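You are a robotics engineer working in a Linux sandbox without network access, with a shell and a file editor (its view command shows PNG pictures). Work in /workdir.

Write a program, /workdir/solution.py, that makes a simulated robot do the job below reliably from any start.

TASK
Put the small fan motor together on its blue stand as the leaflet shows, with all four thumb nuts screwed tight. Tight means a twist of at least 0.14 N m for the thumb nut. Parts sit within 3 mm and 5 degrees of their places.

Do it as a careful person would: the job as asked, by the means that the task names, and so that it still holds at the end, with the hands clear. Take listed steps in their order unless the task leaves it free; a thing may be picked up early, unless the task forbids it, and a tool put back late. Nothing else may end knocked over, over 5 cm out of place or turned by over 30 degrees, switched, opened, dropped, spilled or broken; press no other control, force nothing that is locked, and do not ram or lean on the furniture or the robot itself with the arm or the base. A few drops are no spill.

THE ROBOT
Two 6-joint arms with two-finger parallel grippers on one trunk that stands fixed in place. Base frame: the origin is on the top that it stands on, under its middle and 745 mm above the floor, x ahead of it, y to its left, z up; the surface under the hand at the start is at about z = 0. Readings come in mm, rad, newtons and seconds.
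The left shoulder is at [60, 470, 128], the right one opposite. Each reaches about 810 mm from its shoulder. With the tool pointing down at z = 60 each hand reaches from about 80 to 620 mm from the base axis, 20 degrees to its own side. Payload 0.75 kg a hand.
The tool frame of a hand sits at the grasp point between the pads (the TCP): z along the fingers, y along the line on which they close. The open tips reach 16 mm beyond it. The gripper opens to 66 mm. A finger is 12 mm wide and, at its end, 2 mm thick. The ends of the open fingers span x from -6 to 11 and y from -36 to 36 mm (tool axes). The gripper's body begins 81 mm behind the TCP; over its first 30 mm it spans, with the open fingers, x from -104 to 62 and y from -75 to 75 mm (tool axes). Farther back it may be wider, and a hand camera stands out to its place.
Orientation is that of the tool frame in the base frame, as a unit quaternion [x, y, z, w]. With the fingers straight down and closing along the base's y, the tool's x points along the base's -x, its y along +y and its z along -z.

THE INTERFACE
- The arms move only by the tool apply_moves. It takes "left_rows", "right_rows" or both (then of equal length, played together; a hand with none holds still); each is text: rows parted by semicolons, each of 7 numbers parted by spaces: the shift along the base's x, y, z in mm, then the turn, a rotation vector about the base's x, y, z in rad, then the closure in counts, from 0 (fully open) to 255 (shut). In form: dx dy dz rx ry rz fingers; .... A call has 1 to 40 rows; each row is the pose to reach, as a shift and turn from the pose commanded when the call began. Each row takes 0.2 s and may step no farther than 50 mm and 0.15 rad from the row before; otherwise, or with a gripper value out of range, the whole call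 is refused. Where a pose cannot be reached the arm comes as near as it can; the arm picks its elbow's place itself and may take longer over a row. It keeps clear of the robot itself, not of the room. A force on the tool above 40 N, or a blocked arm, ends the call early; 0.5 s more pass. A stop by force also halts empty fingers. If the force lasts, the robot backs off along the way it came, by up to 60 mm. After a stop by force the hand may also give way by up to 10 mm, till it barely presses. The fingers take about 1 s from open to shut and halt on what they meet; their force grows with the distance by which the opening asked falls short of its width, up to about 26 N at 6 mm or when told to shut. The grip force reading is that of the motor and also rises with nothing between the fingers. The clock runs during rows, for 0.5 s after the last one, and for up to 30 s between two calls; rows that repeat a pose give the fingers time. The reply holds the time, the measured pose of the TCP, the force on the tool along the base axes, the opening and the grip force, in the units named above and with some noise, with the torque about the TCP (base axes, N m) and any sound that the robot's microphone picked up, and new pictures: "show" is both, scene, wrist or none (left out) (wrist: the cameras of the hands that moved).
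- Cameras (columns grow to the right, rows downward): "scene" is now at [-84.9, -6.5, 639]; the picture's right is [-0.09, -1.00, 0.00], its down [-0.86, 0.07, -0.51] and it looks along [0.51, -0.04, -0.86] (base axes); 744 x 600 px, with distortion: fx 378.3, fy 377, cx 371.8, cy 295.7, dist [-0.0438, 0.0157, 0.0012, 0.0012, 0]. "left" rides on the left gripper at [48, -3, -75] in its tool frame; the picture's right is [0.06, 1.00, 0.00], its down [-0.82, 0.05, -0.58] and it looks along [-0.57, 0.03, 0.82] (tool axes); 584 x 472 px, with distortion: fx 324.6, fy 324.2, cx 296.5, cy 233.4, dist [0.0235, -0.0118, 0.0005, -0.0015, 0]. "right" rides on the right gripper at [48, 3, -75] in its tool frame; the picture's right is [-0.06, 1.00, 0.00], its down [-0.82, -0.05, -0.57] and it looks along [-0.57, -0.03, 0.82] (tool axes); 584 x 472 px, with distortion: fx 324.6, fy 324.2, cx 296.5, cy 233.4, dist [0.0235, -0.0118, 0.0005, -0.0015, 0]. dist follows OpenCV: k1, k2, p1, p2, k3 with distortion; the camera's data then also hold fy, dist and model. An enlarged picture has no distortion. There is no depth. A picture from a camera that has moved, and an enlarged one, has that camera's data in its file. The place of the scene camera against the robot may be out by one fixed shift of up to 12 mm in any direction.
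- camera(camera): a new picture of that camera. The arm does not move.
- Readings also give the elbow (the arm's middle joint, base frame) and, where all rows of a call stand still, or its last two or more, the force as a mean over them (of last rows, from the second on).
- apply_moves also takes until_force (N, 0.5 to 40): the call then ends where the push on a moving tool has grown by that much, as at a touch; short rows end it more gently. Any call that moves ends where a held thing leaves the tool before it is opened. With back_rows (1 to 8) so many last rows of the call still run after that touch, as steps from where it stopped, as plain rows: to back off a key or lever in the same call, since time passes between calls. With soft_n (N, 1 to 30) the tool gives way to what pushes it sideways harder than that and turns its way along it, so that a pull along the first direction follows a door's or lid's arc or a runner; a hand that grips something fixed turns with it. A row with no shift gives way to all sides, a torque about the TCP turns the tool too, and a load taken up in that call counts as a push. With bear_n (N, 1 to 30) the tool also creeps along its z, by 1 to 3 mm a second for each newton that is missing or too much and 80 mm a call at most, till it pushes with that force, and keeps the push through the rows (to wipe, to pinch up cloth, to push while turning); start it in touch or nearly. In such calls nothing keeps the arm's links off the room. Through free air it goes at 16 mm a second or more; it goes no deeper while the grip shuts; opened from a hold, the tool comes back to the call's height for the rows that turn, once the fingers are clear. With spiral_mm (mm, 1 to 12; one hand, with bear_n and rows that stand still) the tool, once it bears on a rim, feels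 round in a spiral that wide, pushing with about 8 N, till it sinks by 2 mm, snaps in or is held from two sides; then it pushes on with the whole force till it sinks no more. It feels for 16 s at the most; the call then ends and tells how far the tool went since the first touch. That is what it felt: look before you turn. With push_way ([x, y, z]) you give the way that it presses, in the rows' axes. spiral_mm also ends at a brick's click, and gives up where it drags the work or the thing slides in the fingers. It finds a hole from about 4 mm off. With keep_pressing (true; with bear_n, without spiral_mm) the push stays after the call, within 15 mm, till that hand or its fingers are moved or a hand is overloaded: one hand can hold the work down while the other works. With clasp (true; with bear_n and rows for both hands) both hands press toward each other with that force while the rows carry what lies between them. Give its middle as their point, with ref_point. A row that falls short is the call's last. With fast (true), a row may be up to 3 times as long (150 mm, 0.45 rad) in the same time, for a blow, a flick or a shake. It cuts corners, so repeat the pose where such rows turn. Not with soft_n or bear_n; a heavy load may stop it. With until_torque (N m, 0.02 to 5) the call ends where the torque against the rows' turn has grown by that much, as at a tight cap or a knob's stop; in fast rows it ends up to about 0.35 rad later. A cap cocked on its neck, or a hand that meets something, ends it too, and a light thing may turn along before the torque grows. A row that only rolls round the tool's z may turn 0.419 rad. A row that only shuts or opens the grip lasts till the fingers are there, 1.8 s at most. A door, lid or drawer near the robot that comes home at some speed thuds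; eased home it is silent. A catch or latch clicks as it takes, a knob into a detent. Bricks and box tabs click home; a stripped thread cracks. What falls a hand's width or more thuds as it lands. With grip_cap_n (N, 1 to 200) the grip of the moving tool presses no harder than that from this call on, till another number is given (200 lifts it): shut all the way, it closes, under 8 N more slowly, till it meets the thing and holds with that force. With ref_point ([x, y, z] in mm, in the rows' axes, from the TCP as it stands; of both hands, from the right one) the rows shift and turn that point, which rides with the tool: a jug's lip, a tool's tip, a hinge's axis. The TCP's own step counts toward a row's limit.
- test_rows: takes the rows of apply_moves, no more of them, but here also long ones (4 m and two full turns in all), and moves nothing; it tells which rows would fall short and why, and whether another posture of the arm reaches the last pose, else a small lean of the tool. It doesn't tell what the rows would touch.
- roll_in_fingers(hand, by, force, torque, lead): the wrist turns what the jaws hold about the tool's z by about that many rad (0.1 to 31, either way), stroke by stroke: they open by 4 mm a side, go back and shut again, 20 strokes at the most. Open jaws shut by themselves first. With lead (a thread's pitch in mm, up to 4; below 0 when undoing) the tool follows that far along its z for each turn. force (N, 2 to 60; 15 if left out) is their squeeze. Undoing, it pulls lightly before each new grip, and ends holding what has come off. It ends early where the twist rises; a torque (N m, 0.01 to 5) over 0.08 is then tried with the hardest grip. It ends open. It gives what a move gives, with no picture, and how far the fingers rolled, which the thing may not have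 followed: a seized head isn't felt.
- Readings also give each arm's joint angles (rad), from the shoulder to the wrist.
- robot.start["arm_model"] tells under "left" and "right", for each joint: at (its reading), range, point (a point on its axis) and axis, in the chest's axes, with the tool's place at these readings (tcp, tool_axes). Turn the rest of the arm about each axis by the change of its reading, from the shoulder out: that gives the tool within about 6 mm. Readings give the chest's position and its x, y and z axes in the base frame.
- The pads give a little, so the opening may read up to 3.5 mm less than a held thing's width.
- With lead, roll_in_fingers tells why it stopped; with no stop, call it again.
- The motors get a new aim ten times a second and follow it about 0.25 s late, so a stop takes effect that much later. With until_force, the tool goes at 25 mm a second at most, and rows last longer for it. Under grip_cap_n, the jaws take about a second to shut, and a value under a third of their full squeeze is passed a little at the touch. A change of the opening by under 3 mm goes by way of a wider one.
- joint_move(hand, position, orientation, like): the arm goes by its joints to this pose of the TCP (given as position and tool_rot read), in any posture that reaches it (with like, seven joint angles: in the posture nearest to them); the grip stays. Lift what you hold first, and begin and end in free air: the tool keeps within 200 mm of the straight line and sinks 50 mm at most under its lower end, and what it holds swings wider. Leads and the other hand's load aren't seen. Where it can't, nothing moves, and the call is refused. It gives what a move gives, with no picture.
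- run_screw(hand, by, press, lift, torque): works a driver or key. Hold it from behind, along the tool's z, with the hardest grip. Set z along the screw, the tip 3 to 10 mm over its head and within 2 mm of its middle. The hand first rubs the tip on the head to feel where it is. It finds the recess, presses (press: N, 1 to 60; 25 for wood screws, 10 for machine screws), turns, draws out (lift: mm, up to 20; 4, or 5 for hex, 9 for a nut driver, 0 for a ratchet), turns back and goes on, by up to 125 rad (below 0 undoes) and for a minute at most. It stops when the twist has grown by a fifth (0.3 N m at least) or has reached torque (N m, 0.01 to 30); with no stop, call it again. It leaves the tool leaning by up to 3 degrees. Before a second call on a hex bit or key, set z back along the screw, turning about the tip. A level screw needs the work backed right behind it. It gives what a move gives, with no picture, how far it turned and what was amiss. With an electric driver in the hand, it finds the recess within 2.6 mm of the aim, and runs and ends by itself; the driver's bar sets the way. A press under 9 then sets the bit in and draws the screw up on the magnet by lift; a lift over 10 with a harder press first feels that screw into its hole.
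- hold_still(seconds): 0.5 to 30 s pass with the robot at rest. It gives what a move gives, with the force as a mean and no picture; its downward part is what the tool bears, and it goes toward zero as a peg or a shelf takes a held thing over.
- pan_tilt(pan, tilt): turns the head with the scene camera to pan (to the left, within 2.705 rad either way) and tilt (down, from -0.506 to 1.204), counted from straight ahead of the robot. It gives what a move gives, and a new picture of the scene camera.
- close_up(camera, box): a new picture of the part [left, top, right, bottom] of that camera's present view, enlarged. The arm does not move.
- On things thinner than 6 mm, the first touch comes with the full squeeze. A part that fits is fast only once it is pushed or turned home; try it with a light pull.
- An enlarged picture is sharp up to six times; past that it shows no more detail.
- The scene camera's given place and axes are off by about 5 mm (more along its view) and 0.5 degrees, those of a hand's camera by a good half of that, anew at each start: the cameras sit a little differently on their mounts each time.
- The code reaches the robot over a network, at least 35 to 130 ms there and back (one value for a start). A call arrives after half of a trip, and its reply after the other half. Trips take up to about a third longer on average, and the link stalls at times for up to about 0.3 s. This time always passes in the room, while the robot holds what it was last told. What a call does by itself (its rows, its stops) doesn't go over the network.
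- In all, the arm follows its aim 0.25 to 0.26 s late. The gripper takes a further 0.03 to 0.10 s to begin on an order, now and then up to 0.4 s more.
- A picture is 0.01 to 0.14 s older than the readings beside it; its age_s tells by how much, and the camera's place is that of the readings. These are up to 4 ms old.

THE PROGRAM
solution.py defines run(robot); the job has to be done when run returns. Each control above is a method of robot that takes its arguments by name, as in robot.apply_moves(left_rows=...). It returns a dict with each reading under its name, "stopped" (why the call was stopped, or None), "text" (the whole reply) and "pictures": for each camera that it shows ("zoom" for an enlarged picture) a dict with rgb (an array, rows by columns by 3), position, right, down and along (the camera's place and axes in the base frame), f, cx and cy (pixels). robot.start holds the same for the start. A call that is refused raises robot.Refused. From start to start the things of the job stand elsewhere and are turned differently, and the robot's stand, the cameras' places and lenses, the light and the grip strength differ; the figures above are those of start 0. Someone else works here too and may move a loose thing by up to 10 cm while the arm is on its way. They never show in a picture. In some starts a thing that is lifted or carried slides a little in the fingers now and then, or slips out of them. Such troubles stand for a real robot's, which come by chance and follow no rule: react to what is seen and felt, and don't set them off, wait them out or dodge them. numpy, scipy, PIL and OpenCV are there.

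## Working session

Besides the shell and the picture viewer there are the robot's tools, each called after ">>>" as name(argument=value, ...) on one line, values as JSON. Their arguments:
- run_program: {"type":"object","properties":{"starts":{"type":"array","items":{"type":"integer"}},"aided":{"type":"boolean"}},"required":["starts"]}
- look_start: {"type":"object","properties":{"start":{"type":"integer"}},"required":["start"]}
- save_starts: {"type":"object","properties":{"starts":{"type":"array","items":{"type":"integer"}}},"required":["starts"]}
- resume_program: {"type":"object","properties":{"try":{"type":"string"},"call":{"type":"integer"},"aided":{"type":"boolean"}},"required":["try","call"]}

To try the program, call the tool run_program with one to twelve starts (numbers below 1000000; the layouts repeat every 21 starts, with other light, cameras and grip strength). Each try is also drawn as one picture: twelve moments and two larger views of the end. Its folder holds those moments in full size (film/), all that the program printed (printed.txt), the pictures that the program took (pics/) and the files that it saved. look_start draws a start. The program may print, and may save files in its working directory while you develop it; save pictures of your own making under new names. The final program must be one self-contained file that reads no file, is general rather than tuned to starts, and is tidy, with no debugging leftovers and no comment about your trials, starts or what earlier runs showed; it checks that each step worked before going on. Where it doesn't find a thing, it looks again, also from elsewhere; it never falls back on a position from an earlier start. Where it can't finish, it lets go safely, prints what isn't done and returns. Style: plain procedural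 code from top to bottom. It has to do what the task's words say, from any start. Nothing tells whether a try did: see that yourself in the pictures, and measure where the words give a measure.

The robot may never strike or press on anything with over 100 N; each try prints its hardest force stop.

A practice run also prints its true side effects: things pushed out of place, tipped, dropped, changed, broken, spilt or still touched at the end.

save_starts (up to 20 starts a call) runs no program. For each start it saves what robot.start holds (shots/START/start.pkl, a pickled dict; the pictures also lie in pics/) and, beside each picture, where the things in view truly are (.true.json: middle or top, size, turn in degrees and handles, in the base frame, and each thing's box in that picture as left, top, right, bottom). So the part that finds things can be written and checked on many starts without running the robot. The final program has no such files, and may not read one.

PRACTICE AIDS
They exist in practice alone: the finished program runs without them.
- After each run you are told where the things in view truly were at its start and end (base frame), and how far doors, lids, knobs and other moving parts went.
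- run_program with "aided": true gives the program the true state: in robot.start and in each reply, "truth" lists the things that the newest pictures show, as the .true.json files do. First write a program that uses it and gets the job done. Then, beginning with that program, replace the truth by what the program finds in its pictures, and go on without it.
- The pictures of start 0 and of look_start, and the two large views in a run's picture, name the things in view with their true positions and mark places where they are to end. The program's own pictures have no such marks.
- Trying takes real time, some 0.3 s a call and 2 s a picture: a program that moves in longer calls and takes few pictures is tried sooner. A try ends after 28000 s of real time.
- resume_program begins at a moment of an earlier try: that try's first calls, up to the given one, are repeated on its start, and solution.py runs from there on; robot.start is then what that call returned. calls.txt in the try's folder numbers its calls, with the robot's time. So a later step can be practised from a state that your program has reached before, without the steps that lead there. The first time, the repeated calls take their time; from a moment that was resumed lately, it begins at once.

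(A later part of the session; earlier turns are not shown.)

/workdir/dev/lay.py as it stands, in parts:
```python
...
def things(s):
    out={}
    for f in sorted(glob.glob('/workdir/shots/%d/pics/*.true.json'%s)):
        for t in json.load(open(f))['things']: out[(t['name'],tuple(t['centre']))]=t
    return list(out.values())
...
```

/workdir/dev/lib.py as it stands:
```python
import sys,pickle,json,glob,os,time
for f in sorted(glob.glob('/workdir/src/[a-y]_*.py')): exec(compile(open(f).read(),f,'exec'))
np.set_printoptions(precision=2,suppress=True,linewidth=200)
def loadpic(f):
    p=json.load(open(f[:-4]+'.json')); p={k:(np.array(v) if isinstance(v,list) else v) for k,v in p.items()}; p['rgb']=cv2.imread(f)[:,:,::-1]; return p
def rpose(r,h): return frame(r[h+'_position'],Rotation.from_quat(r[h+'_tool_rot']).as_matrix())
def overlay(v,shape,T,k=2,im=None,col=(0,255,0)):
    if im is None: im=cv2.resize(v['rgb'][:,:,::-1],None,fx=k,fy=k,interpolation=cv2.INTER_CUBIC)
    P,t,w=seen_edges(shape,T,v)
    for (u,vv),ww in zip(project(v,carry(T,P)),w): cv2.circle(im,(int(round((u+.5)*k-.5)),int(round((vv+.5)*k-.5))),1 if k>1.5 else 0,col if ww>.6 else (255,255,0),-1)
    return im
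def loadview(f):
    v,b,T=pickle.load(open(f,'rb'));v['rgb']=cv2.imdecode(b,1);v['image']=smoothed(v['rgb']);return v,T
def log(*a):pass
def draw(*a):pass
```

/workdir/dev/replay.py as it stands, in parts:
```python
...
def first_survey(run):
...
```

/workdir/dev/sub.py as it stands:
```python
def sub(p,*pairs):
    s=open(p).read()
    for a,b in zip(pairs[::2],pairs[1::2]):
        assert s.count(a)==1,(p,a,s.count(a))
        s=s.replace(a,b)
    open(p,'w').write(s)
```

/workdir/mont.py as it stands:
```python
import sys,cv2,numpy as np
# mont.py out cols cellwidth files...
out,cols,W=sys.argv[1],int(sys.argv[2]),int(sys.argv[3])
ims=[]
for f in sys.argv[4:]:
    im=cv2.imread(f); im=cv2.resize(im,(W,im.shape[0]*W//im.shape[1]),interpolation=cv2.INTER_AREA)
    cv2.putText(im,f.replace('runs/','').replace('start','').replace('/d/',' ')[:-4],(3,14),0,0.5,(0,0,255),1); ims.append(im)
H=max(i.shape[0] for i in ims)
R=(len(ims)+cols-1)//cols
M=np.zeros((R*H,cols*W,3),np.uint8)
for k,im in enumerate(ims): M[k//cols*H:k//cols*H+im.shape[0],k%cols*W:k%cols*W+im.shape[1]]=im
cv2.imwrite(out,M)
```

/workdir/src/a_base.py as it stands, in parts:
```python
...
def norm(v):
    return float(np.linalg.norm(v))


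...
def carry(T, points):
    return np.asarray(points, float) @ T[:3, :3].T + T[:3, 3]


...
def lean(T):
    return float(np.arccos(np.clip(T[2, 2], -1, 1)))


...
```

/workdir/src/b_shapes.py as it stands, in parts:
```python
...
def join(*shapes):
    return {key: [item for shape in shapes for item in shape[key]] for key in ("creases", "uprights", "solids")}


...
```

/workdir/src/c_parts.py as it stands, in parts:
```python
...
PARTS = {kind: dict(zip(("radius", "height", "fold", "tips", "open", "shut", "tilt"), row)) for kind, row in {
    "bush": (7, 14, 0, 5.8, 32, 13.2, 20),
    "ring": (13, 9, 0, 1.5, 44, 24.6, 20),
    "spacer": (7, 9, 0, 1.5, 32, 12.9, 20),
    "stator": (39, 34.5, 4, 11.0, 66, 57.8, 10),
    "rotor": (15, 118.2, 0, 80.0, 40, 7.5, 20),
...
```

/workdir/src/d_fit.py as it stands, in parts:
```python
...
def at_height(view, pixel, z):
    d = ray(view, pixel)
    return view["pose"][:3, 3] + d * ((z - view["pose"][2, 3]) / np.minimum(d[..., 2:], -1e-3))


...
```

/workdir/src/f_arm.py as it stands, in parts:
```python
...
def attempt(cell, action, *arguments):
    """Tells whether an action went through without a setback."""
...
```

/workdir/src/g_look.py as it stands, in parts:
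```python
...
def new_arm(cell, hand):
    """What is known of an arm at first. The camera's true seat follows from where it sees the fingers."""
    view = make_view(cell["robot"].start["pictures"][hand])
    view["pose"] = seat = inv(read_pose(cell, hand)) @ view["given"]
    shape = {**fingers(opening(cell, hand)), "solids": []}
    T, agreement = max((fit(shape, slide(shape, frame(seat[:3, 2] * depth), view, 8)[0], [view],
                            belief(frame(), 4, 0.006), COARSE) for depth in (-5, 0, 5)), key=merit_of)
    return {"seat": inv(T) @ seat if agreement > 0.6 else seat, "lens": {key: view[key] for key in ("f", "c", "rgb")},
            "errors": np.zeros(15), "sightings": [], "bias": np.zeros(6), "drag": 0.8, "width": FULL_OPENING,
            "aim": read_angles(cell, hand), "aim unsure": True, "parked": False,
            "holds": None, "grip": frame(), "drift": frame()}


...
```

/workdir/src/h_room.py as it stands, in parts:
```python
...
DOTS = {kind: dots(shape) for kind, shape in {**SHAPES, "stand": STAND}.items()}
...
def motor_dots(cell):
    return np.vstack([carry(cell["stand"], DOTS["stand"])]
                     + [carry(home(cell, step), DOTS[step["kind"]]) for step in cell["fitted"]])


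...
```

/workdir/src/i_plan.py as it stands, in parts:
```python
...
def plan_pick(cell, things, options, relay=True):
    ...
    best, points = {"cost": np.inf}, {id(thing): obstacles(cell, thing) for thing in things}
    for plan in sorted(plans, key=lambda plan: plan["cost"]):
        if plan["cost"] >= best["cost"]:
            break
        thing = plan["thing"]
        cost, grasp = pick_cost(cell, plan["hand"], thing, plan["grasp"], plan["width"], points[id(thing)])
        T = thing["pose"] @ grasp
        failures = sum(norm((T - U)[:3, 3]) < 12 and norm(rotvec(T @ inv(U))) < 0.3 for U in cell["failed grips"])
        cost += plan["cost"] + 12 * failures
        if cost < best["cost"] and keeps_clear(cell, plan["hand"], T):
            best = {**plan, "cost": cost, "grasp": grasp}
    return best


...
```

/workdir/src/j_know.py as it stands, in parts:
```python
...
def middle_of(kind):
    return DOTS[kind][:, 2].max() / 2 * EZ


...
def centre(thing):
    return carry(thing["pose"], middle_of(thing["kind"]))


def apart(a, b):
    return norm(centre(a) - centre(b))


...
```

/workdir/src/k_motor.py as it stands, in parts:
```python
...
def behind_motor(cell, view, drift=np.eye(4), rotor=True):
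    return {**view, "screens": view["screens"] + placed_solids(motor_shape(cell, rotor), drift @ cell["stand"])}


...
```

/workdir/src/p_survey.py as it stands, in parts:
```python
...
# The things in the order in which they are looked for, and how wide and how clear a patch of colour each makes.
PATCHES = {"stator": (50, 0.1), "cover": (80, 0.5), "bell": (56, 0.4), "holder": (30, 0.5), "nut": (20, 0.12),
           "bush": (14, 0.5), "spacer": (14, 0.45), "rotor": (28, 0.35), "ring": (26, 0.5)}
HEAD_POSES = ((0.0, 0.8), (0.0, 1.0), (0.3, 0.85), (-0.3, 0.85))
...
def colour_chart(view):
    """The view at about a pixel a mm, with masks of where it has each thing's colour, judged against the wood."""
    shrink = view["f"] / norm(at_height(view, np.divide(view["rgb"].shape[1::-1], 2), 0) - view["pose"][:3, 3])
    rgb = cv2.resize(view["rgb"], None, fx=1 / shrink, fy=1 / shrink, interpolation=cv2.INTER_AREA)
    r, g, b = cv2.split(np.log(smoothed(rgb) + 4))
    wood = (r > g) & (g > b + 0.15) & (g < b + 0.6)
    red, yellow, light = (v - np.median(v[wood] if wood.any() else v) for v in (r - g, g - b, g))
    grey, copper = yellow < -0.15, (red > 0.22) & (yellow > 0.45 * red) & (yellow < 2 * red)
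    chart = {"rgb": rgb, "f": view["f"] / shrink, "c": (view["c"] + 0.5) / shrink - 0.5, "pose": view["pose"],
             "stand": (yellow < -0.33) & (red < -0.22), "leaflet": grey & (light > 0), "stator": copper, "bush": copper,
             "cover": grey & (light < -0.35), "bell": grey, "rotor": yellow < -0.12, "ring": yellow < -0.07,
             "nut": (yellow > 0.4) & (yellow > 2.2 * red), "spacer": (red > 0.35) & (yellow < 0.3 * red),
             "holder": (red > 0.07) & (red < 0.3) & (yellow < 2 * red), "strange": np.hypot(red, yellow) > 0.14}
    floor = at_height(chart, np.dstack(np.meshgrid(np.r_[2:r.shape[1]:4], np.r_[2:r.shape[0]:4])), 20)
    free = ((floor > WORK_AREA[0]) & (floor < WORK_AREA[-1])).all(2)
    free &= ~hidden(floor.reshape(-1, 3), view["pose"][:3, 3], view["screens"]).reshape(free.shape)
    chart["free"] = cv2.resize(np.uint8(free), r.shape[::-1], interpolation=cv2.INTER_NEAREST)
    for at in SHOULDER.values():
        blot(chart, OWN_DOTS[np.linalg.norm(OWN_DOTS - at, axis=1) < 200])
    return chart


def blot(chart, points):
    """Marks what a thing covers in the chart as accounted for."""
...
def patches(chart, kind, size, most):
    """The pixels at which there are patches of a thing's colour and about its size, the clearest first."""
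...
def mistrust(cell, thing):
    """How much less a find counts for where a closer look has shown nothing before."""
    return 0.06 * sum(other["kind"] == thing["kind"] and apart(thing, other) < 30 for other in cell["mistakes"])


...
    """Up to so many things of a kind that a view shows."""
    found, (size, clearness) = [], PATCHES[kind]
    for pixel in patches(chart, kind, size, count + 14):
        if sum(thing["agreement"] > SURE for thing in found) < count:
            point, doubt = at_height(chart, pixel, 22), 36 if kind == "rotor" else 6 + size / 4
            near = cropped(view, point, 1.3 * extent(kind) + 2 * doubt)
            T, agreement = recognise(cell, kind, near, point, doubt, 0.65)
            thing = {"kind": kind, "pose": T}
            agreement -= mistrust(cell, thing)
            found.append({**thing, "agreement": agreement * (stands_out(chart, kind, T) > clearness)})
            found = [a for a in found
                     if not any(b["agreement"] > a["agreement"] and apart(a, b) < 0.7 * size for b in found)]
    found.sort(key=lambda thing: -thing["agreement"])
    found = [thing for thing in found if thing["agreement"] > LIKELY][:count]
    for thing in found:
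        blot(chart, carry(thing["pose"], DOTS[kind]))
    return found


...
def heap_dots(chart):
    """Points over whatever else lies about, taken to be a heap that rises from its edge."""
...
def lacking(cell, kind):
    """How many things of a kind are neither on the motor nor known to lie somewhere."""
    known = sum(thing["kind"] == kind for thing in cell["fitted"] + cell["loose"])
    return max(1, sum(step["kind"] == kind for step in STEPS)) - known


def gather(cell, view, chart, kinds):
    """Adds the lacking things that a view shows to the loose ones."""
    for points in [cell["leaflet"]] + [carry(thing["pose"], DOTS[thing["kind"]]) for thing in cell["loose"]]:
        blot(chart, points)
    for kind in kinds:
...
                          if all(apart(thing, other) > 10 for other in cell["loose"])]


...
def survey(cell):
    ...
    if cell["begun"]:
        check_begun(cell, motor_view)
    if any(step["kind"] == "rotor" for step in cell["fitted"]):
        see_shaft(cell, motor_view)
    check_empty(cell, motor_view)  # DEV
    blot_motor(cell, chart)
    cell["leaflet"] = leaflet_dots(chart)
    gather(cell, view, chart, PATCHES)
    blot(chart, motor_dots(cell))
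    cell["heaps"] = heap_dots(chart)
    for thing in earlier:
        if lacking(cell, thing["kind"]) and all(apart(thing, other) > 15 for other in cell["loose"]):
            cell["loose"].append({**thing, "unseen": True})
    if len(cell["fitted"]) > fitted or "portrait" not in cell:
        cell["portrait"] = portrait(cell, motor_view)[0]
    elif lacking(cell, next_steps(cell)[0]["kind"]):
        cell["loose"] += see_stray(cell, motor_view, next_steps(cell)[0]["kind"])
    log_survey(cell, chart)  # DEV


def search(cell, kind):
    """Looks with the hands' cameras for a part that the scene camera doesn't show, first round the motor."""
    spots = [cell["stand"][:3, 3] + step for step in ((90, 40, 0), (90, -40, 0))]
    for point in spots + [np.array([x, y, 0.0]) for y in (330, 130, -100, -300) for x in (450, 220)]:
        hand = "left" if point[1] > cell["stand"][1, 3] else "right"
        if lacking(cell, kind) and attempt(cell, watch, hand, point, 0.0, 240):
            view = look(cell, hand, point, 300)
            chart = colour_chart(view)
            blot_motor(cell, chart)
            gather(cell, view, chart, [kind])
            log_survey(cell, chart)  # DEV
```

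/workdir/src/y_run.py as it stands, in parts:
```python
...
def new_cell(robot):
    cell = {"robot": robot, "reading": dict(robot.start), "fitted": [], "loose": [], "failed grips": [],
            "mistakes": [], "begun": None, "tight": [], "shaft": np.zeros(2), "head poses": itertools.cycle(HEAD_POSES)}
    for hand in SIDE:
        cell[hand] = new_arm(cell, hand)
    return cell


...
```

```bash
cd /workdir && ls runs/036_start203/d | grep survey | head -14 | tr '\n' ' '; grep SURVEY runs/036_start203/printed.txt | head -1; python3 mont.py view/a.jpg 2 900 $(ls runs/036_start203/d/*survey.jpg | sed -n '1p;9,11p')
```

```text
0004.5_survey.jpg 0055.8_survey.jpg 0112.3_survey.jpg 0167.9_survey.jpg 0176.1_survey.jpg 0184.7_survey.jpg 0192.2_survey.jpg 0194.9_survey.jpg 0198.3_survey.jpg 0201.0_survey.jpg 0208.9_survey.jpg 0212.9_survey.jpg 0216.0_survey.jpg 0218.7_survey.jpg    4.5 SURVEY fitted 0 cpu 7 cov(470,-258,L8)85 bel(469,363,L11)87 hol(434,-75)59 nut(257,-2)75 nut(243,190)74 nut(230,-43)69 nut(100,-60)67 bus(342,237)77 bus(453,182)72 spa(196,154)79 rot(340,-146)64 rin(264,301)71 rin(353,-39)68 lacking ['stator']
```

View /workdir/view/a.jpg

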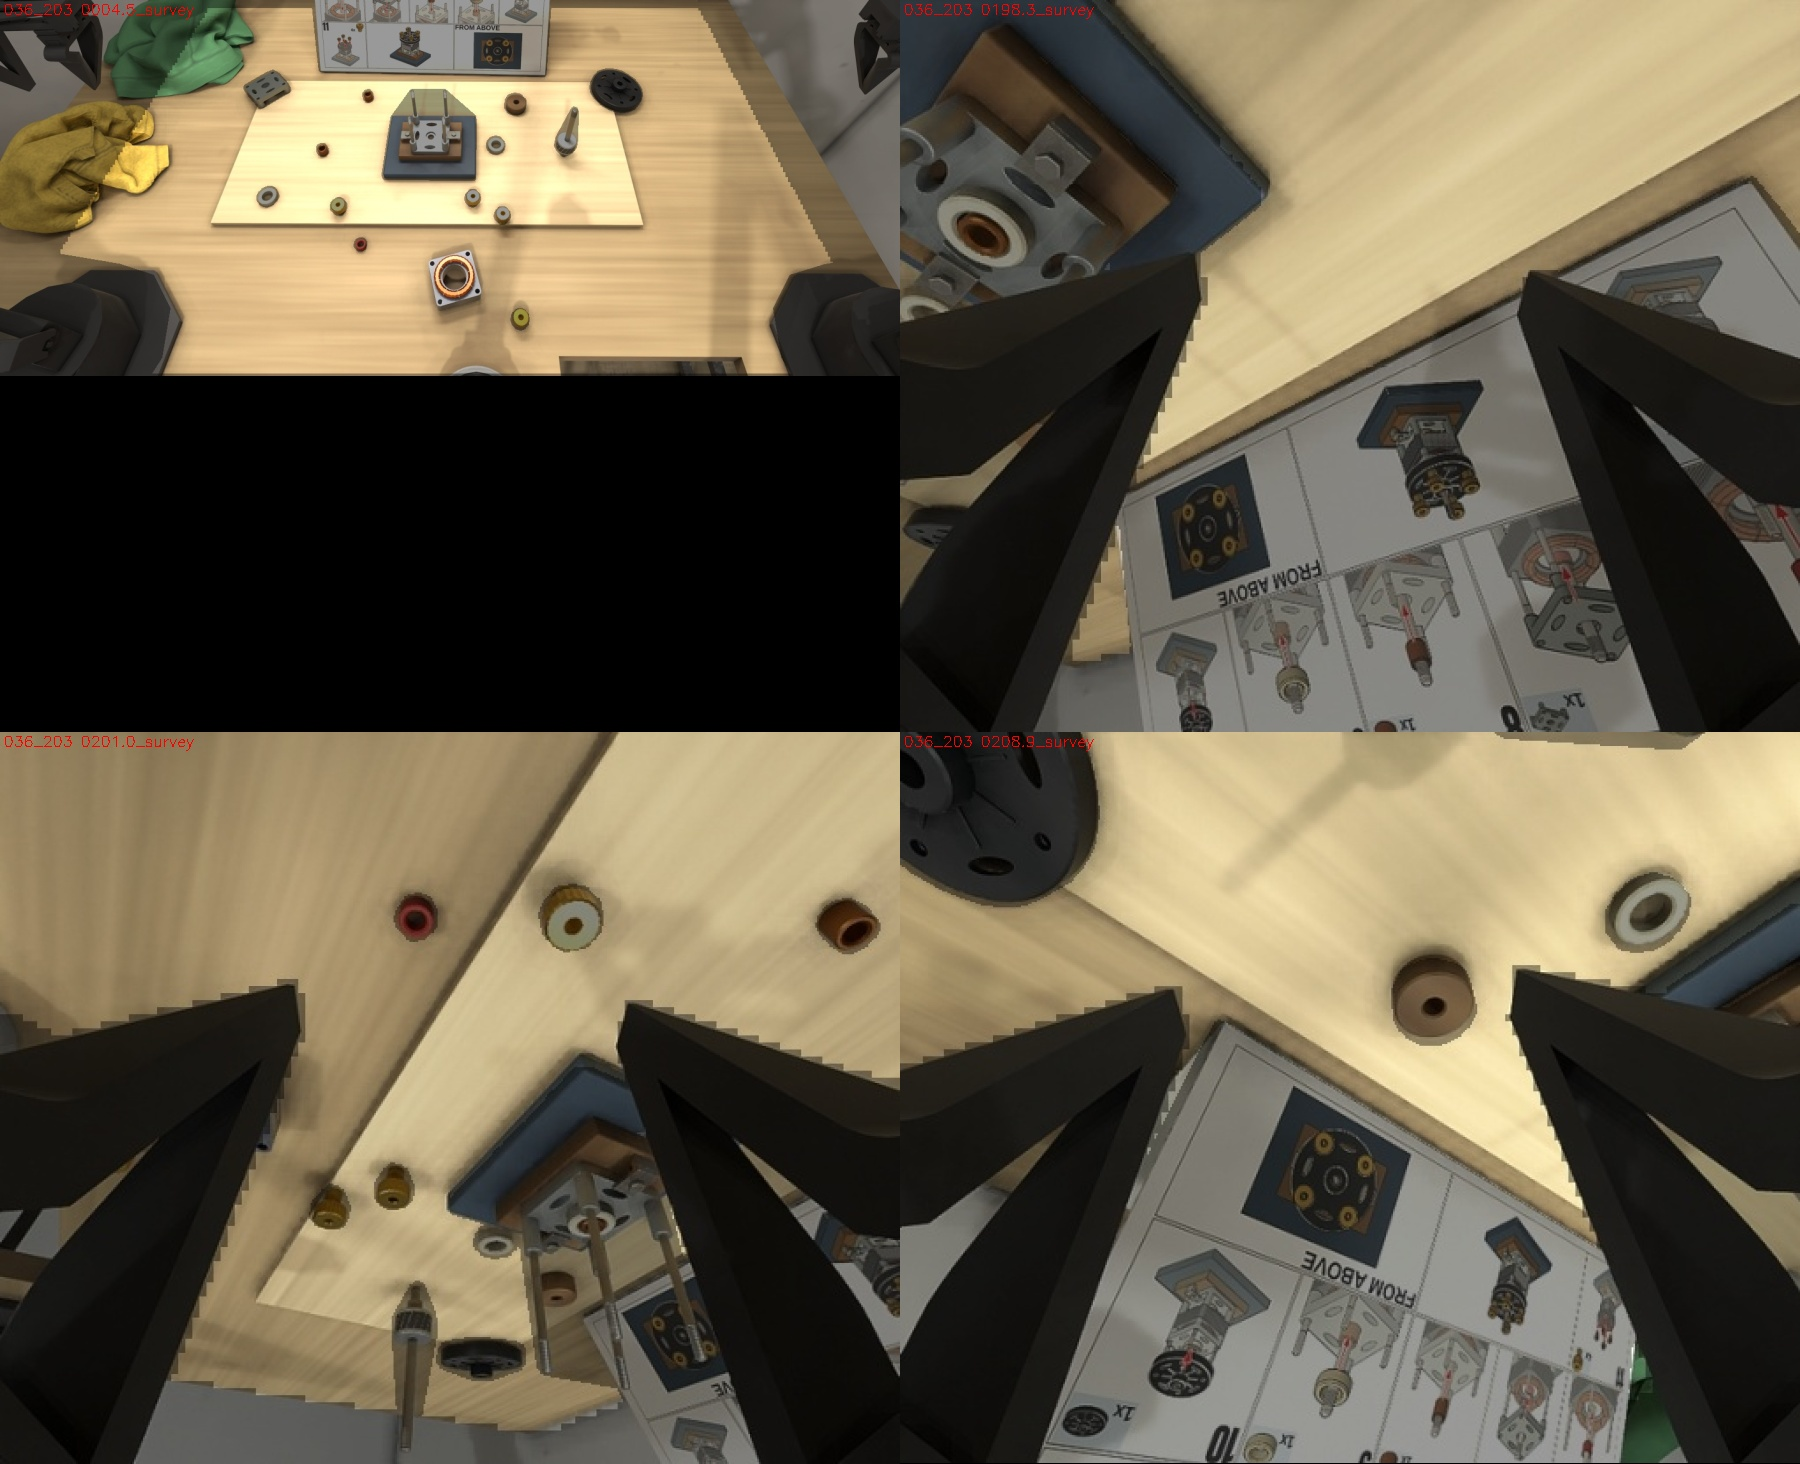

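```bash
cd /workdir && cat dev/replay.py; ls runs/036_start203/pics | head -30 | tr '\n' ' '; du -sh runs; df -h . | tail -1
```

```text
exec(open('/workdir/dev/lib.py').read())
def first_survey(run):
    "replays the first survey of a run from its pictures"
    F=sorted(glob.glob(run+'/pics/*.png'),key=lambda f:int(os.path.basename(f).split('_')[0]))
    F=iter([f for f in F if not os.path.basename(f).startswith('000')])
    global ask,log_survey,check_empty
    def ask(cell,control,**a): p=loadpic(next(F));return {'pictures':{'zoom':p,'scene':p}}
    def log_survey(cell,chart): cell['chart']=chart
    def check_empty(*a): pass
    cell={"fitted": [], "loose": [], "failed grips": [],"begun": None, "tight": [], "shaft": np.zeros(2)}
    survey(cell);return cell
000_left.json 000_left.png 000_right.json 000_right.png 000_scene.json 000_scene.png 003_scene.json 003_scene.png 004_zoom.json 004_zoom.png 005_zoom.json 005_zoom.png 006_zoom.json 006_zoom.png 007_zoom.json 007_zoom.png 008_zoom.json 008_zoom.png 009_zoom.json 009_zoom.png 010_zoom.json 010_zoom.png 011_zoom.json 011_zoom.png 012_zoom.json 012_zoom.png 013_zoom.json 013_zoom.png 014_zoom.json 014_zoom.png 17G	runs
/dev/vda        252G   18G   64G  22% /
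```

```bash
cd /workdir && python3 - <<'EOF'
exec(open('dev/sub.py').read())
sub('dev/replay.py','''"shaft": np.zeros(2)}''','''"shaft": np.zeros(2),"mistakes":[],"head poses":itertools.cycle(HEAD_POSES)}''')
EOF
cat > dev/sur2.py <<'EOF'
exec(open('/workdir/dev/replay.py').read())
_r=recognise;_s=stands_out;N=[]
def recognise(cell,kind,*a):
    r=_r(cell,kind,*a);N.append([kind,r[1],carry(r[0],middle_of(kind)),None]);return r
def stands_out(chart,kind,T,*a):
    v=_s(chart,kind,T,*a);N[-1][3]=v;return v
R={}
for d in sorted(sum([glob.glob('/workdir/runs/%s'%p) for p in sys.argv[2:]],[])):
    N.clear();t0=time.time()
    try: cell=first_survey(d)
    except Exception as e: print(d,repr(e));continue
    R[d]=([list(n) for n in N],cell['loose'])
    lk=[k for k in PATCHES if lacking(cell,k)]
    if lk: print(d[-12:],'%.0fs'%(time.time()-t0),lk,[(n[0][:3],'%.2f'%n[1],n[2][:2].astype(int).tolist(),'%.2f'%n[3]) for n in N if n[0] in lk and n[1]>.38])
pickle.dump(R,open(sys.argv[1],'wb'))
EOF
(timeout 570 python3 dev/sur2.py /tmp/s1.pkl '036_*' '031_*' '030_*' &  timeout 570 python3 dev/sur2.py /tmp/s2.pkl '033_*' '035_*' '025_*' ; wait)
```

```text
031_start115 3s ['holder'] [('hol', '0.42', [433, -112], '0.88')]
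031_start121 10s ['nut'] [('nut', '0.75', [215, -154], '0.91'), ('nut', '0.76', [416, -61], '0.86'), ('nut', '0.71', [205, 70], '0.18'), ('nut', '0.75', [215, -154], '0.91')]
036_start203 6s ['stator'] [('sta', '0.91', [146, 22], '0.08')]
036_start205 11s ['nut'] [('nut', '0.77', [223, -161], '0.91'), ('nut', '0.73', [424, -68], '0.87'), ('nut', '0.41', [121, 131], '0.50'), ('nut', '0.72', [213, 63], '0.18'), ('nut', '0.41', [122, 132], '0.50')]
036_start207 7s ['stator'] [('sta', '0.90', [202, 33], '0.10')]
s/025_start2 4s ['nut'] [('nut', '0.74', [142, 41], '0.79'), ('nut', '0.73', [273, -12], '0.56'), ('nut', '0.72', [414, -116], '0.91')]
033_start128 5s ['nut'] [('nut', '0.80', [399, -112], '0.93'), ('nut', '0.74', [257, -10], '0.24'), ('nut', '0.70', [126, 42], '0.15'), ('nut', '0.42', [405, 531], '0.22')]
s/035_start2 6s ['nut'] [('nut', '0.75', [142, 41], '0.80'), ('nut', '0.73', [273, -12], '0.58'), ('nut', '0.71', [414, -116], '0.90'), ('nut', '0.54', [287, -13], '0.14'), ('nut', '0.73', [273, -12], '0.58')]
```

```bash
cd /workdir && cat dev/lay.py | head -12; cat > dev/sur3.py <<'EOF'
exec(open('/workdir/dev/lib.py').read());sys.path.insert(0,'/workdir/dev');from lay import things
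KIND={'bronze bush':'bush','felt oil ring':'ring','copper wound stator':'stator','rotor':'rotor','shaft spacer':'spacer','end bell':'bell','round vented cover':'cover','thumb nut':'nut'}
R={}
for f in sys.argv[1:]: R.update(pickle.load(open(f,'rb')))
import collections
G=collections.defaultdict(list);B=collections.defaultdict(list)
for d,(N,loose) in R.items():
    s=int(d.split('start')[1]);T=[(KIND[t['name']],np.array(t['centre'])) for t in things(s%21) if t['name'] in KIND]
    for k,c in T:
        m=[n for n in N if n[0]==k and norm((n[2]-c)[:2])<20]
        G[k].append(max([(round(n[1],2),round(n[3],2),s) for n in m],default=(0,0,s)))
    for n in N:
        if n[0]!='holder' and not any(k==n[0] and norm((n[2]-c)[:2])<20 for k,c in T): B[n[0]].append((round(n[1],2),round(n[3],2),s,''.join(k for k,c in T if norm((n[2]-c)[:2])<30)))
print(len(R))
for k in G:
    f=lambda L:' '.join('/'.join(str(x) for x in l) for l in L)
    print(k,'true lowA',f(sorted(G[k])[:5]),'| lowC',f(sorted(G[k],key=lambda g:g[1])[:6]),'\n   false',len(B[k]),f(sorted(B[k])[::-1][:6]))
EOF
python3 dev/sur3.py /tmp/s1.pkl /tmp/s2.pkl
```

```text
import json,glob
KIND={'bronze bush':'bush','felt oil ring':'ring','copper wound stator':'stator','rotor':'rotor','shaft spacer':'spacer','end bell':'bell','round vented cover':'cover','thumb nut':'nut'}
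def things(s):
    out={}
    for f in sorted(glob.glob('/workdir/shots/%d/pics/*.true.json'%s)):
        for t in json.load(open(f))['things']: out[(t['name'],tuple(t['centre']))]=t
    return list(out.values())
if __name__=='__main__':
    for s in range(21):
        T=things(s)
        print(s,' '.join('%s(%d,%d%s)'%(KIND.get(t['name'],t['name'].split()[-1])[:4],t['centre'][0],t['centre'][1],(',t%d'%t['tilt'] if t.get('tilt',0)>1 else '')+(',y%d'%t['yaw'] if 'leaf' in t['name'] else '')) for t in sorted(T,key=lambda t:t['name']) if 'board' not in t['name']))
57
bush true lowA 0.54/0.44/206 0.59/0.81/122 0.59/0.9/131 0.61/0.84/121 0.63/0.73/211 | lowC 0.54/0.44/206 0.67/0.55/4 0.68/0.56/4 0.71/0.69/0 0.71/0.69/0 0.72/0.73/203 
   false 0 
ring true lowA 0/0/131 0.56/0.81/118 0.6/0.78/202 0.61/0.63/3 0.62/0.62/129 | lowC 0/0/131 0.63/0.59/3 0.62/0.62/129 0.61/0.63/3 0.72/0.64/128 0.69/0.65/11 
   false 121 0.67/0.77/131/ring 0.54/0.39/3/ 0.51/0.33/125/ 0.5/0.44/3/ 0.49/0.37/3/ 0.48/0.47/0/
stator true lowA 0.75/0.18/127 0.75/0.19/211 0.76/0.18/1 0.8/0.18/208 0.81/0.19/124 | lowC 0.91/0.08/203 0.9/0.1/207 0.88/0.18/116 0.83/0.18/121 0.89/0.18/202 0.8/0.18/208 
   false 6 0.17/0.05/207/bush 0.17/-0.05/207/bush 0.15/0.07/207/bush 0.15/-0.05/207/bush 0.13/0.06/203/ 0.12/0.06/203/bush
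rotor true lowA 0.51/0.8/205 0.52/0.8/121 0.52/0.81/142 0.53/0.77/117 0.56/0.75/201 | lowC 0.62/0.51/144 0.69/0.53/114 0.67/0.53/135 0.67/0.54/13 0.65/0.55/118 0.63/0.55/123 
   false 66 0.33/0.49/142/ 0.33/-0.09/118/ 0.31/0.65/205/ 0.29/0.79/205/ 0.29/0.23/142/ 0.29/-0.11/144/
spacer true lowA 0.72/0.79/125 0.72/0.81/209 0.72/0.82/124 0.72/0.84/2 0.72/0.89/131 | lowC 0.78/0.74/6 0.81/0.75/7 0.78/0.75/132 0.77/0.75/10 0.81/0.78/6 0.78/0.78/115 
   false 0 
bell true lowA 0.85/0.66/117 0.85/0.87/2 0.86/0.62/127 0.86/0.62/211 0.86/0.64/14 | lowC 0.86/0.62/211 0.88/0.62/1 0.86/0.62/127 0.87/0.64/203 0.88/0.64/4 0.91/0.64/130 
   false 5 0.25/0.62/14/ 0.24/0.61/119/ 0.22/0.62/211/ 0.21/0.63/127/ 0.14/0.59/117/
cover true lowA 0/0/131 0.79/0.84/11 0.79/0.84/116 0.8/0.83/210 0.81/0.82/0 | lowC 0/0/131 0.83/0.81/4 0.85/0.81/130 0.83/0.81/4 0.85/0.82/203 0.81/0.82/0 
   false 3 0.83/0.85/131/cover 0.25/0.73/123/ 0.19/0.75/114/
nut true lowA 0/0/2 0/0/2 0/0/2 0/0/128 0/0/131 | lowC 0/0/2 0/0/2 0/0/128 0/0/131 0/0/131 0/0/2 
   false 74 0.76/0.89/131/nut 0.69/0.89/131/nut 0.42/0.22/128/ 0.36/0.22/2/ 0.36/0.21/128/ 0.36/0.16/121/
```

```bash
cd /workdir && python3 - <<'EOF'
exec(open('dev/sub.py').read())
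sub('src/p_survey.py','"stator": (50, 0.1)','"stator": (50, 0.03)','"nut": (20, 0.12)','"nut": (20, 0.07)',
'''def make_out(cell, view, chart, kind, count):
    """Up to so many things of a kind that a view shows."""
    found, (size, clearness) = [], PATCHES[kind]
    for pixel in patches(chart, kind, size, count + 14):
''','''def make_out(cell, view, chart, kind, by_colour):
    """The lacking things of a kind that a view shows. One that hasn't its own colour must show its shape very well."""
    found, count, (size, clearness) = [], lacking(cell, kind), PATCHES[kind]
    for pixel in patches(chart, kind if by_colour else "odd", size, count + 14) if count else []:
''','''            agreement -= mistrust(cell, thing)
            found.append({**thing, "agreement": agreement * (stands_out(chart, kind, T) > clearness)})''',
'''            agreement -= mistrust(cell, thing)
            credible = stands_out(chart, kind, T) > clearness if by_colour else agreement > 0.58
            found.append({**thing, "agreement": agreement * credible})''',
'''    for kind in kinds:
        cell["loose"] += [thing for thing in make_out(cell, behind_motor(cell, view), chart, kind, lacking(cell, kind))''',
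'''    for by_colour, kind in itertools.product((True, False), kinds):
        cell["loose"] += [thing for thing in make_out(cell, behind_motor(cell, view), chart, kind, by_colour)''',
'''    floor = at_height(chart, np.dstack''','''    chart["odd"] = chart["strange"] | (np.abs(light - cv2.blur(light, (41, 41))) > 0.3)
    floor = at_height(chart, np.dstack''',
'''    blot(chart, motor_dots(cell))
    cell["heaps"] = heap_dots(chart)
    for thing in earlier:
        if lacking(cell, thing["kind"]) and all(apart(thing, other) > 15 for other in cell["loose"]):
            cell["loose"].append({**thing, "unseen": True})
''','''    for thing in earlier:
        if lacking(cell, thing["kind"]) and all(apart(thing, other) > 15 for other in cell["loose"]):
            cell["loose"].append({**thing, "unseen": True})
            blot(chart, carry(thing["pose"], DOTS[thing["kind"]]))
    blot(chart, motor_dots(cell))
    cell["heaps"] = heap_dots(chart)
''')
EOF
cat > dev/sur4.py <<'EOF'
# colour-blind test: blank one kind's colour mask, or hide that kind and see whether something false is taken
exec(open('/workdir/dev/replay.py').read())
_g=gather;KEEP={}
def gather(cell,view,chart,kinds):
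    KEEP.update(view=view,chart={**chart,'free':chart['free'].copy()});_g(cell,view,chart,kinds)
for d in sorted(sum([glob.glob('/workdir/runs/%s'%p) for p in sys.argv[1:]],[])):
    t0=time.time();cell=first_survey(d);out=['%.0fs'%(time.time()-t0),[k for k in PATCHES if lacking(cell,k)]]
    for kind in PARTS:
        real=[t for t in cell['loose'] if t['kind']==kind]
        c={**cell,'loose':[t for t in cell['loose'] if t['kind']!=kind]}
        ch={**KEEP['chart'],'free':KEEP['chart']['free'].copy(),kind:KEEP['chart'][kind]&False}
        _g(c,KEEP['view'],ch,[kind]);got=[t for t in c['loose'] if t['kind']==kind]
        miss=sum(all(apart(r,g)>4 for g in got) for r in real)
        if miss: out.append('miss %s x%d'%(kind,miss))
        c={**cell,'loose':[t for t in cell['loose'] if t['kind']!=kind]};ch={**KEEP['chart'],'free':KEEP['chart']['free'].copy()}
        for r in real: blot(ch,carry(r['pose'],DOTS[kind]))
        t0=time.time();_g(c,KEEP['view'],ch,[kind]);out.append('%.0f'%(time.time()-t0))
        out+=['FALSE %s %.2f %s'%(kind,g['agreement'],centre(g)[:2].astype(int)) for g in c['loose'] if g['kind']==kind and all(apart(r,g)>6 for r in real)]
    print(d[-12:],*out,flush=True)
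EOF
(timeout 570 python3 dev/sur4.py '036_start20[0-5]' &  timeout 570 python3 dev/sur4.py '036_start20[6-9]' '036_start21*' ; wait)
```

```text
036_start206 5s [] miss bush x1 2 6 2 6 4 FALSE rotor 0.56 [319  48] 13 6 3 FALSE nut 0.43 [608 530]
036_start200 4s [] 2 5 2 7 miss rotor x1 10 9 7 3
036_start201 4s [] 2 5 2 8 miss rotor x1 2 FALSE rotor 0.52 [317   0] 9 6 3
036_start207 4s [] 2 6 0 FALSE spacer 0.58 [  57 -273] 9 11 10 6 3
036_start208 4s [] 2 6 2 6 10 12 7 4
036_start202 5s [] 2 6 2 6 10 14 8 3
036_start209 5s [] 2 miss ring x1 5 2 7 8 8 6 4
036_start203 4s [] 2 7 2 6 8 12 7 3
036_start210 4s [] 2 5 2 6 4 FALSE rotor 0.46 [313 -25] 10 7 3
036_start204 3s [] 2 6 2 6 miss rotor x1 10 13 4 3
036_start211 4s [] 2 6 2 6 9 11 6 3
036_start205 9s [] 2 5 2 6 miss rotor x1 10 13 6 3
```

```bash
cd /workdir && python3 - <<'EOF'
exec(open('dev/sub.py').read())
sub('src/p_survey.py','''agreement > 0.58
            found.append({**thing, "agreement": agreement * credible})''','''agreement > 0.6
            stud = kind == "rotor" and lean(T) < 1 and norm((T - cell["stand"])[:2, 3]) < 70
            found.append({**thing, "agreement": agreement * (credible and not stud)})''',
'''    spots = [cell["stand"][:3, 3] + step for step in ((90, 40, 0), (90, -40, 0))]
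    for point in spots + [np.array([x, y, 0.0]) for y in (330, 130, -100, -300) for x in (450, 220)]:
        hand = "left" if point[1] > cell["stand"][1, 3] else "right"
        if lacking(cell, kind) and attempt(cell, watch, hand, point, 0.0, 240):''',
'''    spots, turn = [cell["stand"][:3, 3] + step for step in ((90, 40, 0), (90, -40, 0))], next(cell["search turns"])
    for point in spots + [np.array([x, y, 0.0]) for y in (-290, -130, 0, 150, 290, 430) for x in (480, 300, 130)]:
        hand = "left" if point[1] > cell["stand"][1, 3] else "right"
        if lacking(cell, kind) and attempt(cell, watch, hand, point, turn, 240):''')
sub('src/y_run.py','''    search(cell, kind)
''','''    if lacking(cell, kind):
        search(cell, kind)
''','''    cell = {"robot": robot, "reading": dict(robot.start), "fitted": [], "loose": [], "failed grips": [],
            "mistakes": [], "begun": None, "tight": [], "shaft": np.zeros(2), "head poses": itertools.cycle(HEAD_POSES)}''',
'''    cell = {"robot": robot, "reading": dict(robot.start), "fitted": [], "loose": [], "failed grips": [],
            "mistakes": [], "begun": None, "tight": [], "shaft": np.zeros(2),
            "head poses": itertools.cycle(HEAD_POSES), "search turns": itertools.cycle((0.0, 0.7, -0.7))}''')
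EOF
W=150 ./lg 036 205 470 800 "EMPTY|poise|SURVEY|STAND|travel|shaft" | head -120
```

```text
 478.8 CHECK bell 0.88 [-0. 0.2 -0.3] lean 0.3 lacking 1
 491.3 inspect bush 0.86 [262. 385. 7.2] [1.6 0.9 0.4] lean 90
 491.3 PLAN bush {'hand': 'left', 'tilt': 50, 'width': 22.2, 'way': 'direct'} turn 0 cost 55
 497.0 lying bush 0.79 [0.1 -0. -0.1] [0. 0. 0.]
 503.1 lying bush 0.85 [0.2 -0.2 0.2] [-0. -0. 0.]
 506.1 steady 1 [-0.4 0.5] [-0. -0.1 -0.1]
 509.7 lying bush 0.82 [-0.4 -0.1 -0. ] [-0. -0. 0.]
 509.7 at grasp [-1.1 -0.5 3.6] depth -3.5
 512.8 lying bush 0.83 [0.1 -0. -0.1] [-0. -0. 0.]
 515.8 steady 1 [-0.2 -0.1] [0.5 -0.3 -0.4]
 519.4 lying bush 0.83 [-0. 0. 0.1] [-0. -0. 0.]
 519.4 at grasp [-1.1 -0.2 3.5] depth -3.4
 522.5 lying bush 0.82 [0.1 0. 0. ] [-0. -0. 0.]
 525.5 steady 1 [-0.2 -0.4] [0.5 -0.2 -0.4]
 529.0 lying bush 0.83 [-0.1 0.1 -0.2] [-0. -0. 0.]
 529.0 at grasp [-1.1 0.5 3.5] depth -3.4
 532.4 lying bush 0.82 [-0.1 -0.1 0.2] [-0. -0. 0.]
 535.4 steady 1 [0.1 0. ] [0.7 -0.4 -0.5]
 538.9 lying bush 0.83 [0.1 -0.1 0. ] [-0. -0. 0.]
 538.9 at grasp [-1.2 0.5 3.4] depth -3.4
 538.9 TROUBLE the fingers don't get round the bush work>do_step>pick>reach_round
 556.3 inspect bush 0.76 [262. 385. 7.2] [2. 0.7 0.2] lean 90
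 556.3 PLAN bush {'hand': 'left', 'tilt': 50, 'width': 22.2, 'way': 'direct'} turn 0 cost 67
 562.0 lying bush 0.78 [-0.1 0.2 0.2] [0. 0. -0.]
 568.1 lying bush 0.83 [-0.1 -0.1 -0.1] [-0. -0. 0.]
 576.6 steady 3 [0. -0.3] [-0.4 -0.3 -0.3]
 580.1 lying bush 0.82 [-0.3 -0. -0. ] [-0. -0. 0.]
 580.1 at grasp [-1.6 0.3 3.2] depth -3.5
 583.5 lying bush 0.83 [0.2 -0. -0.1] [-0. -0. 0.]
 586.5 steady 1 [0.5 -0.3] [0. -0.4 -0.3]
 590.0 lying bush 0.82 [-0.3 0.1 0.2] [-0. -0. 0.]
 590.0 at grasp [-1.4 0.8 3.4] depth -3.5
 593.3 lying bush 0.84 [0.3 -0.2 -0.1] [-0. -0. 0.]
 596.4 steady 1 [0.1 -0.8] [-0. -0.3 -0.2]
 599.9 lying bush 0.82 [-0.3 0.1 0.1] [-0. -0. 0.]
 599.9 at grasp [-1.3 0.7 3.4] depth -3.5
 603.2 lying bush 0.83 [0.2 0.1 -0.2] [-0. -0. -0.]
 606.3 steady 1 [-0.1 0.3] [0. -0.3 -0.2]
 609.8 lying bush 0.82 [-0.3 0.2 0.1] [-0. -0. 0.]
 609.8 at grasp [-1.3 0.3 3.4] depth -3.4
 609.8 TROUBLE the fingers don't get round the bush work>do_step>pick>reach_round
 628.0 inspect bush 0.86 [262. 385. 7.2] [1.6 0.9 0.5] lean 90
 628.0 PLAN bush {'hand': 'left', 'tilt': 50, 'width': 22.2, 'way': 'direct'} turn 0 cost 79
 633.6 lying bush 0.79 [0.3 -0.2 -0.3] [0. 0. 0.]
 639.7 lying bush 0.83 [-0. 0.2 0.2] [-0. -0. 0.]
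 642.8 steady 1 [-0.5 0.1] [-0.1 -0.2 -0.2]
 646.3 lying bush 0.83 [-0.1 -0.2 0.2] [-0. -0. -0.]
 646.3 at grasp [-1.3 -0.2 3.5] depth -3.5
 649.6 lying bush 0.83 [0.1 0. -0.2] [-0. -0. 0.]
 652.6 steady 1 [-0.2 -0.3] [0. -0.3 -0.4]
 656.1 lying bush 0.83 [-0.1 0. 0. ] [-0. -0. -0.]
 656.1 at grasp [-1.3 -0.1 3.5] depth -3.5
 659.5 lying bush 0.83 [0.1 -0. 0. ] [-0. -0. -0.]
 662.5 steady 1 [-0.3 0.1] [0.3 -0.1 -0.5]
 666.0 lying bush 0.82 [-0.3 0.2 -0.2] [-0. -0. -0.]
 666.0 at grasp [-1.2 0.1 3.4] depth -3.4
 669.4 lying bush 0.82 [0.1 -0.1 0. ] [-0. -0. 0.]
 672.4 steady 1 [-0.7 -0.2] [0.3 -0.1 -0.5]
 675.9 lying bush 0.82 [-0. -0.2 0.1] [-0. -0. -0.]
 675.9 at grasp [-1.3 -0.1 3.4] depth -3.4
 675.9 TROUBLE the fingers don't get round the bush work>do_step>pick>reach_round
 692.9 inspect bush 0.74 [262. 385. 7.2] [1.9 1. 0.2] lean 90
 692.9 PLAN bush {'hand': 'left', 'tilt': 90, 'width': 32, 'way': 'relay'} turn 0 cost 79
 698.3 lying bush 0.83 [0.2 -0.2 0.7] [0. 0. -0.]
 704.2 lying bush 0.85 [-0.1 0. 0.4] [0. 0. 0.]
 712.8 steady 3 [0.4 0. ] [-0.1 -0.1 -0.1]
 714.5 lying bush 0.81 [-0.1 0.6 1.1] [-0. -0. -0.]
 714.5 at grasp [1.3 0.1 -0.1] depth 0.1
 716.1 shut 13.2 21.9
 717.7 held bush w 13.2 0.82 0.81 0.77 0.62 [-0.8 -0.2 0.5] [-0. 0. -0.]
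 717.7 relay left -> ('left', 0) at [286. 270. 16.] tilt 90 cost 0.0
 723.1 held bush w 13.2 0.81 0.80 0.76 0.76 [0. 0. 0.] [0. 0. -0.]
 730.6 set down 4 0.20512558776060175
 748.6 inspect bush 0.80 [290.8 266.2 16. ] [1. 0.4 1. ] lean 90
 748.6 PLAN bush {'hand': 'left', 'tilt': 50, 'width': 22.2, 'way': 'direct'} turn 345 cost 60
 757.9 lying bush 0.82 [0.5 0.2 -0.6] [-0. -0. 0.]
 763.9 lying bush 0.83 [-0.2 0.2 0.3] [-0. -0. 0.]
 772.4 steady 3 [-0.7 -0.2] [-0.1 0.3 -0.4]
 774.2 lying bush 0.81 [0.2 0.1 -0.1] [-0. -0. 0.]
 774.2 at grasp [-0.9 1.2 -0.4] depth -0.6
 775.5 shut 13.4 21.6
 777.2 held bush w 13.4 0.66 0.65 0.63 0.63 [-0.2 -0.2 0.6] [-0. 0. 0.]
 777.2 place left (0, 0) 240 cost 12.7
 786.2 held bush w 13.4 0.65 0.64 0.61 0.60 [0.2 -0. -0.1] [-0. 0. 0.]
 786.2 motor 0.40 [-0.7 0.1 0.5] [-0. -0. -0.1]
 792.3 motor 0.72 [-1. -0.1 0.5] [0.1 0. -0.3]
 792.3 held bush w 13.4 0.70 0.69 0.66 0.67 [0. -0. -0.] [-0. 0. 0.]
```

```bash
cd /workdir && sed -i 's/cost += plan\["cost"\] + 12 \* failures/cost += plan["cost"] + 25 * failures/' src/i_plan.py; W=190 ./lg 036 205 1880 1990 "EMPTY|poise|STAND|travel|shaft|steady|lying" | head -24; echo; W=150 ./lg 036 207 1225 1300 "EMPTY|poise|STAND|shaft|steady|lying" | head -20; echo; W=150 ./lg 036 204 900 945 "EMPTY|poise|STAND|shaft|steady|lying" | head -20
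```

```text
1880.2 tighten -2.16 twist 0.149 0.17 19.1
1880.9 tighten -2.12 twist 0.156 0.18 19.1
1881.7 tighten -2.08 twist 0.152 0.16 19.1
1882.4 tighten -2.04 twist 0.098 0.11 19.1
1883.2 tighten -2.00 twist 0.073 0.06 19.1
1883.9 tighten -1.96 twist 0.027 0.03 19.1
1884.7 tighten -1.92 twist 0.037 0.05 19.0
1884.7 TIGHT (24.0, 24.0) 0.167 idle 0.051 grip 22.3
1892.8 CHECK nut 0.66 [-0. -0. -0.2] lean 0.2 lacking 2
1892.8 SURVEY fitted 12 cpu 251 hol(387,-80)59 nut(371,568,L82)42 lacking []
1901.8 inspect nut 0.20 [370.7 568. 8.9] [-1.5 -0.5 -0.1] lean 82
1901.8 TROUBLE the nut is not where it was seen work>do_step>inspect
1905.3 SURVEY fitted 12 cpu 257 hol(387,-80)60 nut(118,140,L71)50 lacking []
1915.9 inspect nut 0.64 [117.9 140.3 8.7] [3.5 -1. 3. ] lean 73
1915.9 PLAN nut {'hand': 'left', 'tilt': 35, 'width': 38, 'way': 'relay'} turn 15 cost 42
1931.3 at grasp [-0.3 -0.3 0.6] depth -0.7
1932.9 shut 18.8 22.0
1934.4 held nut w 18.8 0.60 0.58 0.54 0.55 [0.1 -0.3 -0.1] [0. 0. -0.]
1934.4 relay left -> ('left', 0) at [142. 150. 0.] tilt 35 cost 3.3
1940.8 held nut w 18.8 0.66 0.65 0.59 0.59 [-0. -0. -0.1] [0. -0. -0.]
1948.3 set down 4 0.4745834025165472
1957.7 SURVEY fitted 12 cpu 262 hol(387,-80)59 nut(143,150)74 lacking []
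1965.1 inspect nut 0.73 [142.9 150. 9.4] [0.3 2.2 2.5] lean 0
1965.1 PLAN nut {'hand': 'left', 'tilt': 0, 'width': 38, 'way': 'direct'} turn 285 cost 3

1225.0 CHECK nut 0.63 [-0. -0. -0.5] lean 0.2 lacking 3
1225.0 SURVEY fitted 11 cpu 155 hol(439,-118)48 nut(427,-75)77 nut(438,-147)74 lacking []
1225.0 travel right to [403. -105.8 110.2] room 36 z 110
1234.0 inspect nut 0.82 [427.4 -75.2 18.7] [-0.9 -0.4 2.5] lean 0
1234.0 PLAN nut {'hand': 'right', 'tilt': 0, 'width': 38, 'way': 'relay'} turn 90 cost 36
1234.0 travel right to [426.5 -74.6 73.1] room 23 z 73
1245.6 at grasp [-0.6 -0.6 0. ] depth -0.0
1247.2 shut 18.7 32.8
1248.8 held nut w 18.7 0.61 0.60 0.59 0.59 [-0.1 0.2 -1. ] [0. 0. -0.]
1248.8 relay right -> ('left', 0) at [178. -30. 0.] tilt -0 cost 2.0
1248.8 travel right to [178.2 -29.7 56.9] room 32 z 197
1255.7 TROUBLE the nut is not properly in the fingers work>do_step>set_down>see_held
1261.3 travel right to [250. -430. 300.] room 59 z 210
1266.0 SURVEY fitted 11 cpu 162 hol(439,-118)59 nut(438,-147)74 nut(177,-29)74 lacking []
1271.2 travel left to [170.8 9.5 103.1] room 39 z 103
1276.1 inspect nut 0.82 [176.7 -29. 9.5] [-0.9 0.4 4.1] lean 0
1276.1 PLAN nut {'hand': 'left', 'tilt': 0, 'width': 38, 'way': 'direct'} turn 285 cost 4
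1276.1 travel left to [176.1 -29.5 65.5] room 29 z 66
1289.0 at grasp [0.4 0. -0.4] depth 0.4
1290.7 shut 18.1 32.9

 903.8 travel left to [250. 430. 300.] room 59 z 210
 908.9 CHECK nut 0.64 [-0. -0. -0.3] lean 0.2 lacking 4
 908.9 SURVEY fitted 10 cpu 106 hol(385,-55)49 nut(209,56)76 nut(263,-223)74 nut(91,-17)73 lacking []
 908.9 travel left to [115.7 33.1 94.9] room 21 z 115
 919.5 inspect nut 0.66 [91.2 -16.6 9.5] [1.7 0.8 5.7] lean 0
 919.5 PLAN nut {'hand': 'left', 'tilt': 0, 'width': 38, 'way': 'direct'} turn 315 cost 14
 919.5 travel left to [93.6 -16.4 67.1] room -4 z 327
 919.5 TROUBLE the left arm finds no free way work>do_step>pick>reach_round>travel
 919.5 travel left to [250. 430. 300.] room 20 z 113
 927.2 SURVEY fitted 10 cpu 111 hol(385,-55)49 nut(209,56)76 nut(263,-223)74 nut(91,-16)74 lacking []
 927.2 travel left to [180. 83. 112.3] room 33 z 112
 936.3 inspect nut 0.68 [208.9 55.7 18.5] [-0.7 -0. 3.1] lean 0
 936.3 PLAN nut {'hand': 'left', 'tilt': 0, 'width': 38, 'way': 'direct'} turn 345 cost 19
 936.3 travel left to [209.2 55.4 73.5] room 22 z 113
```

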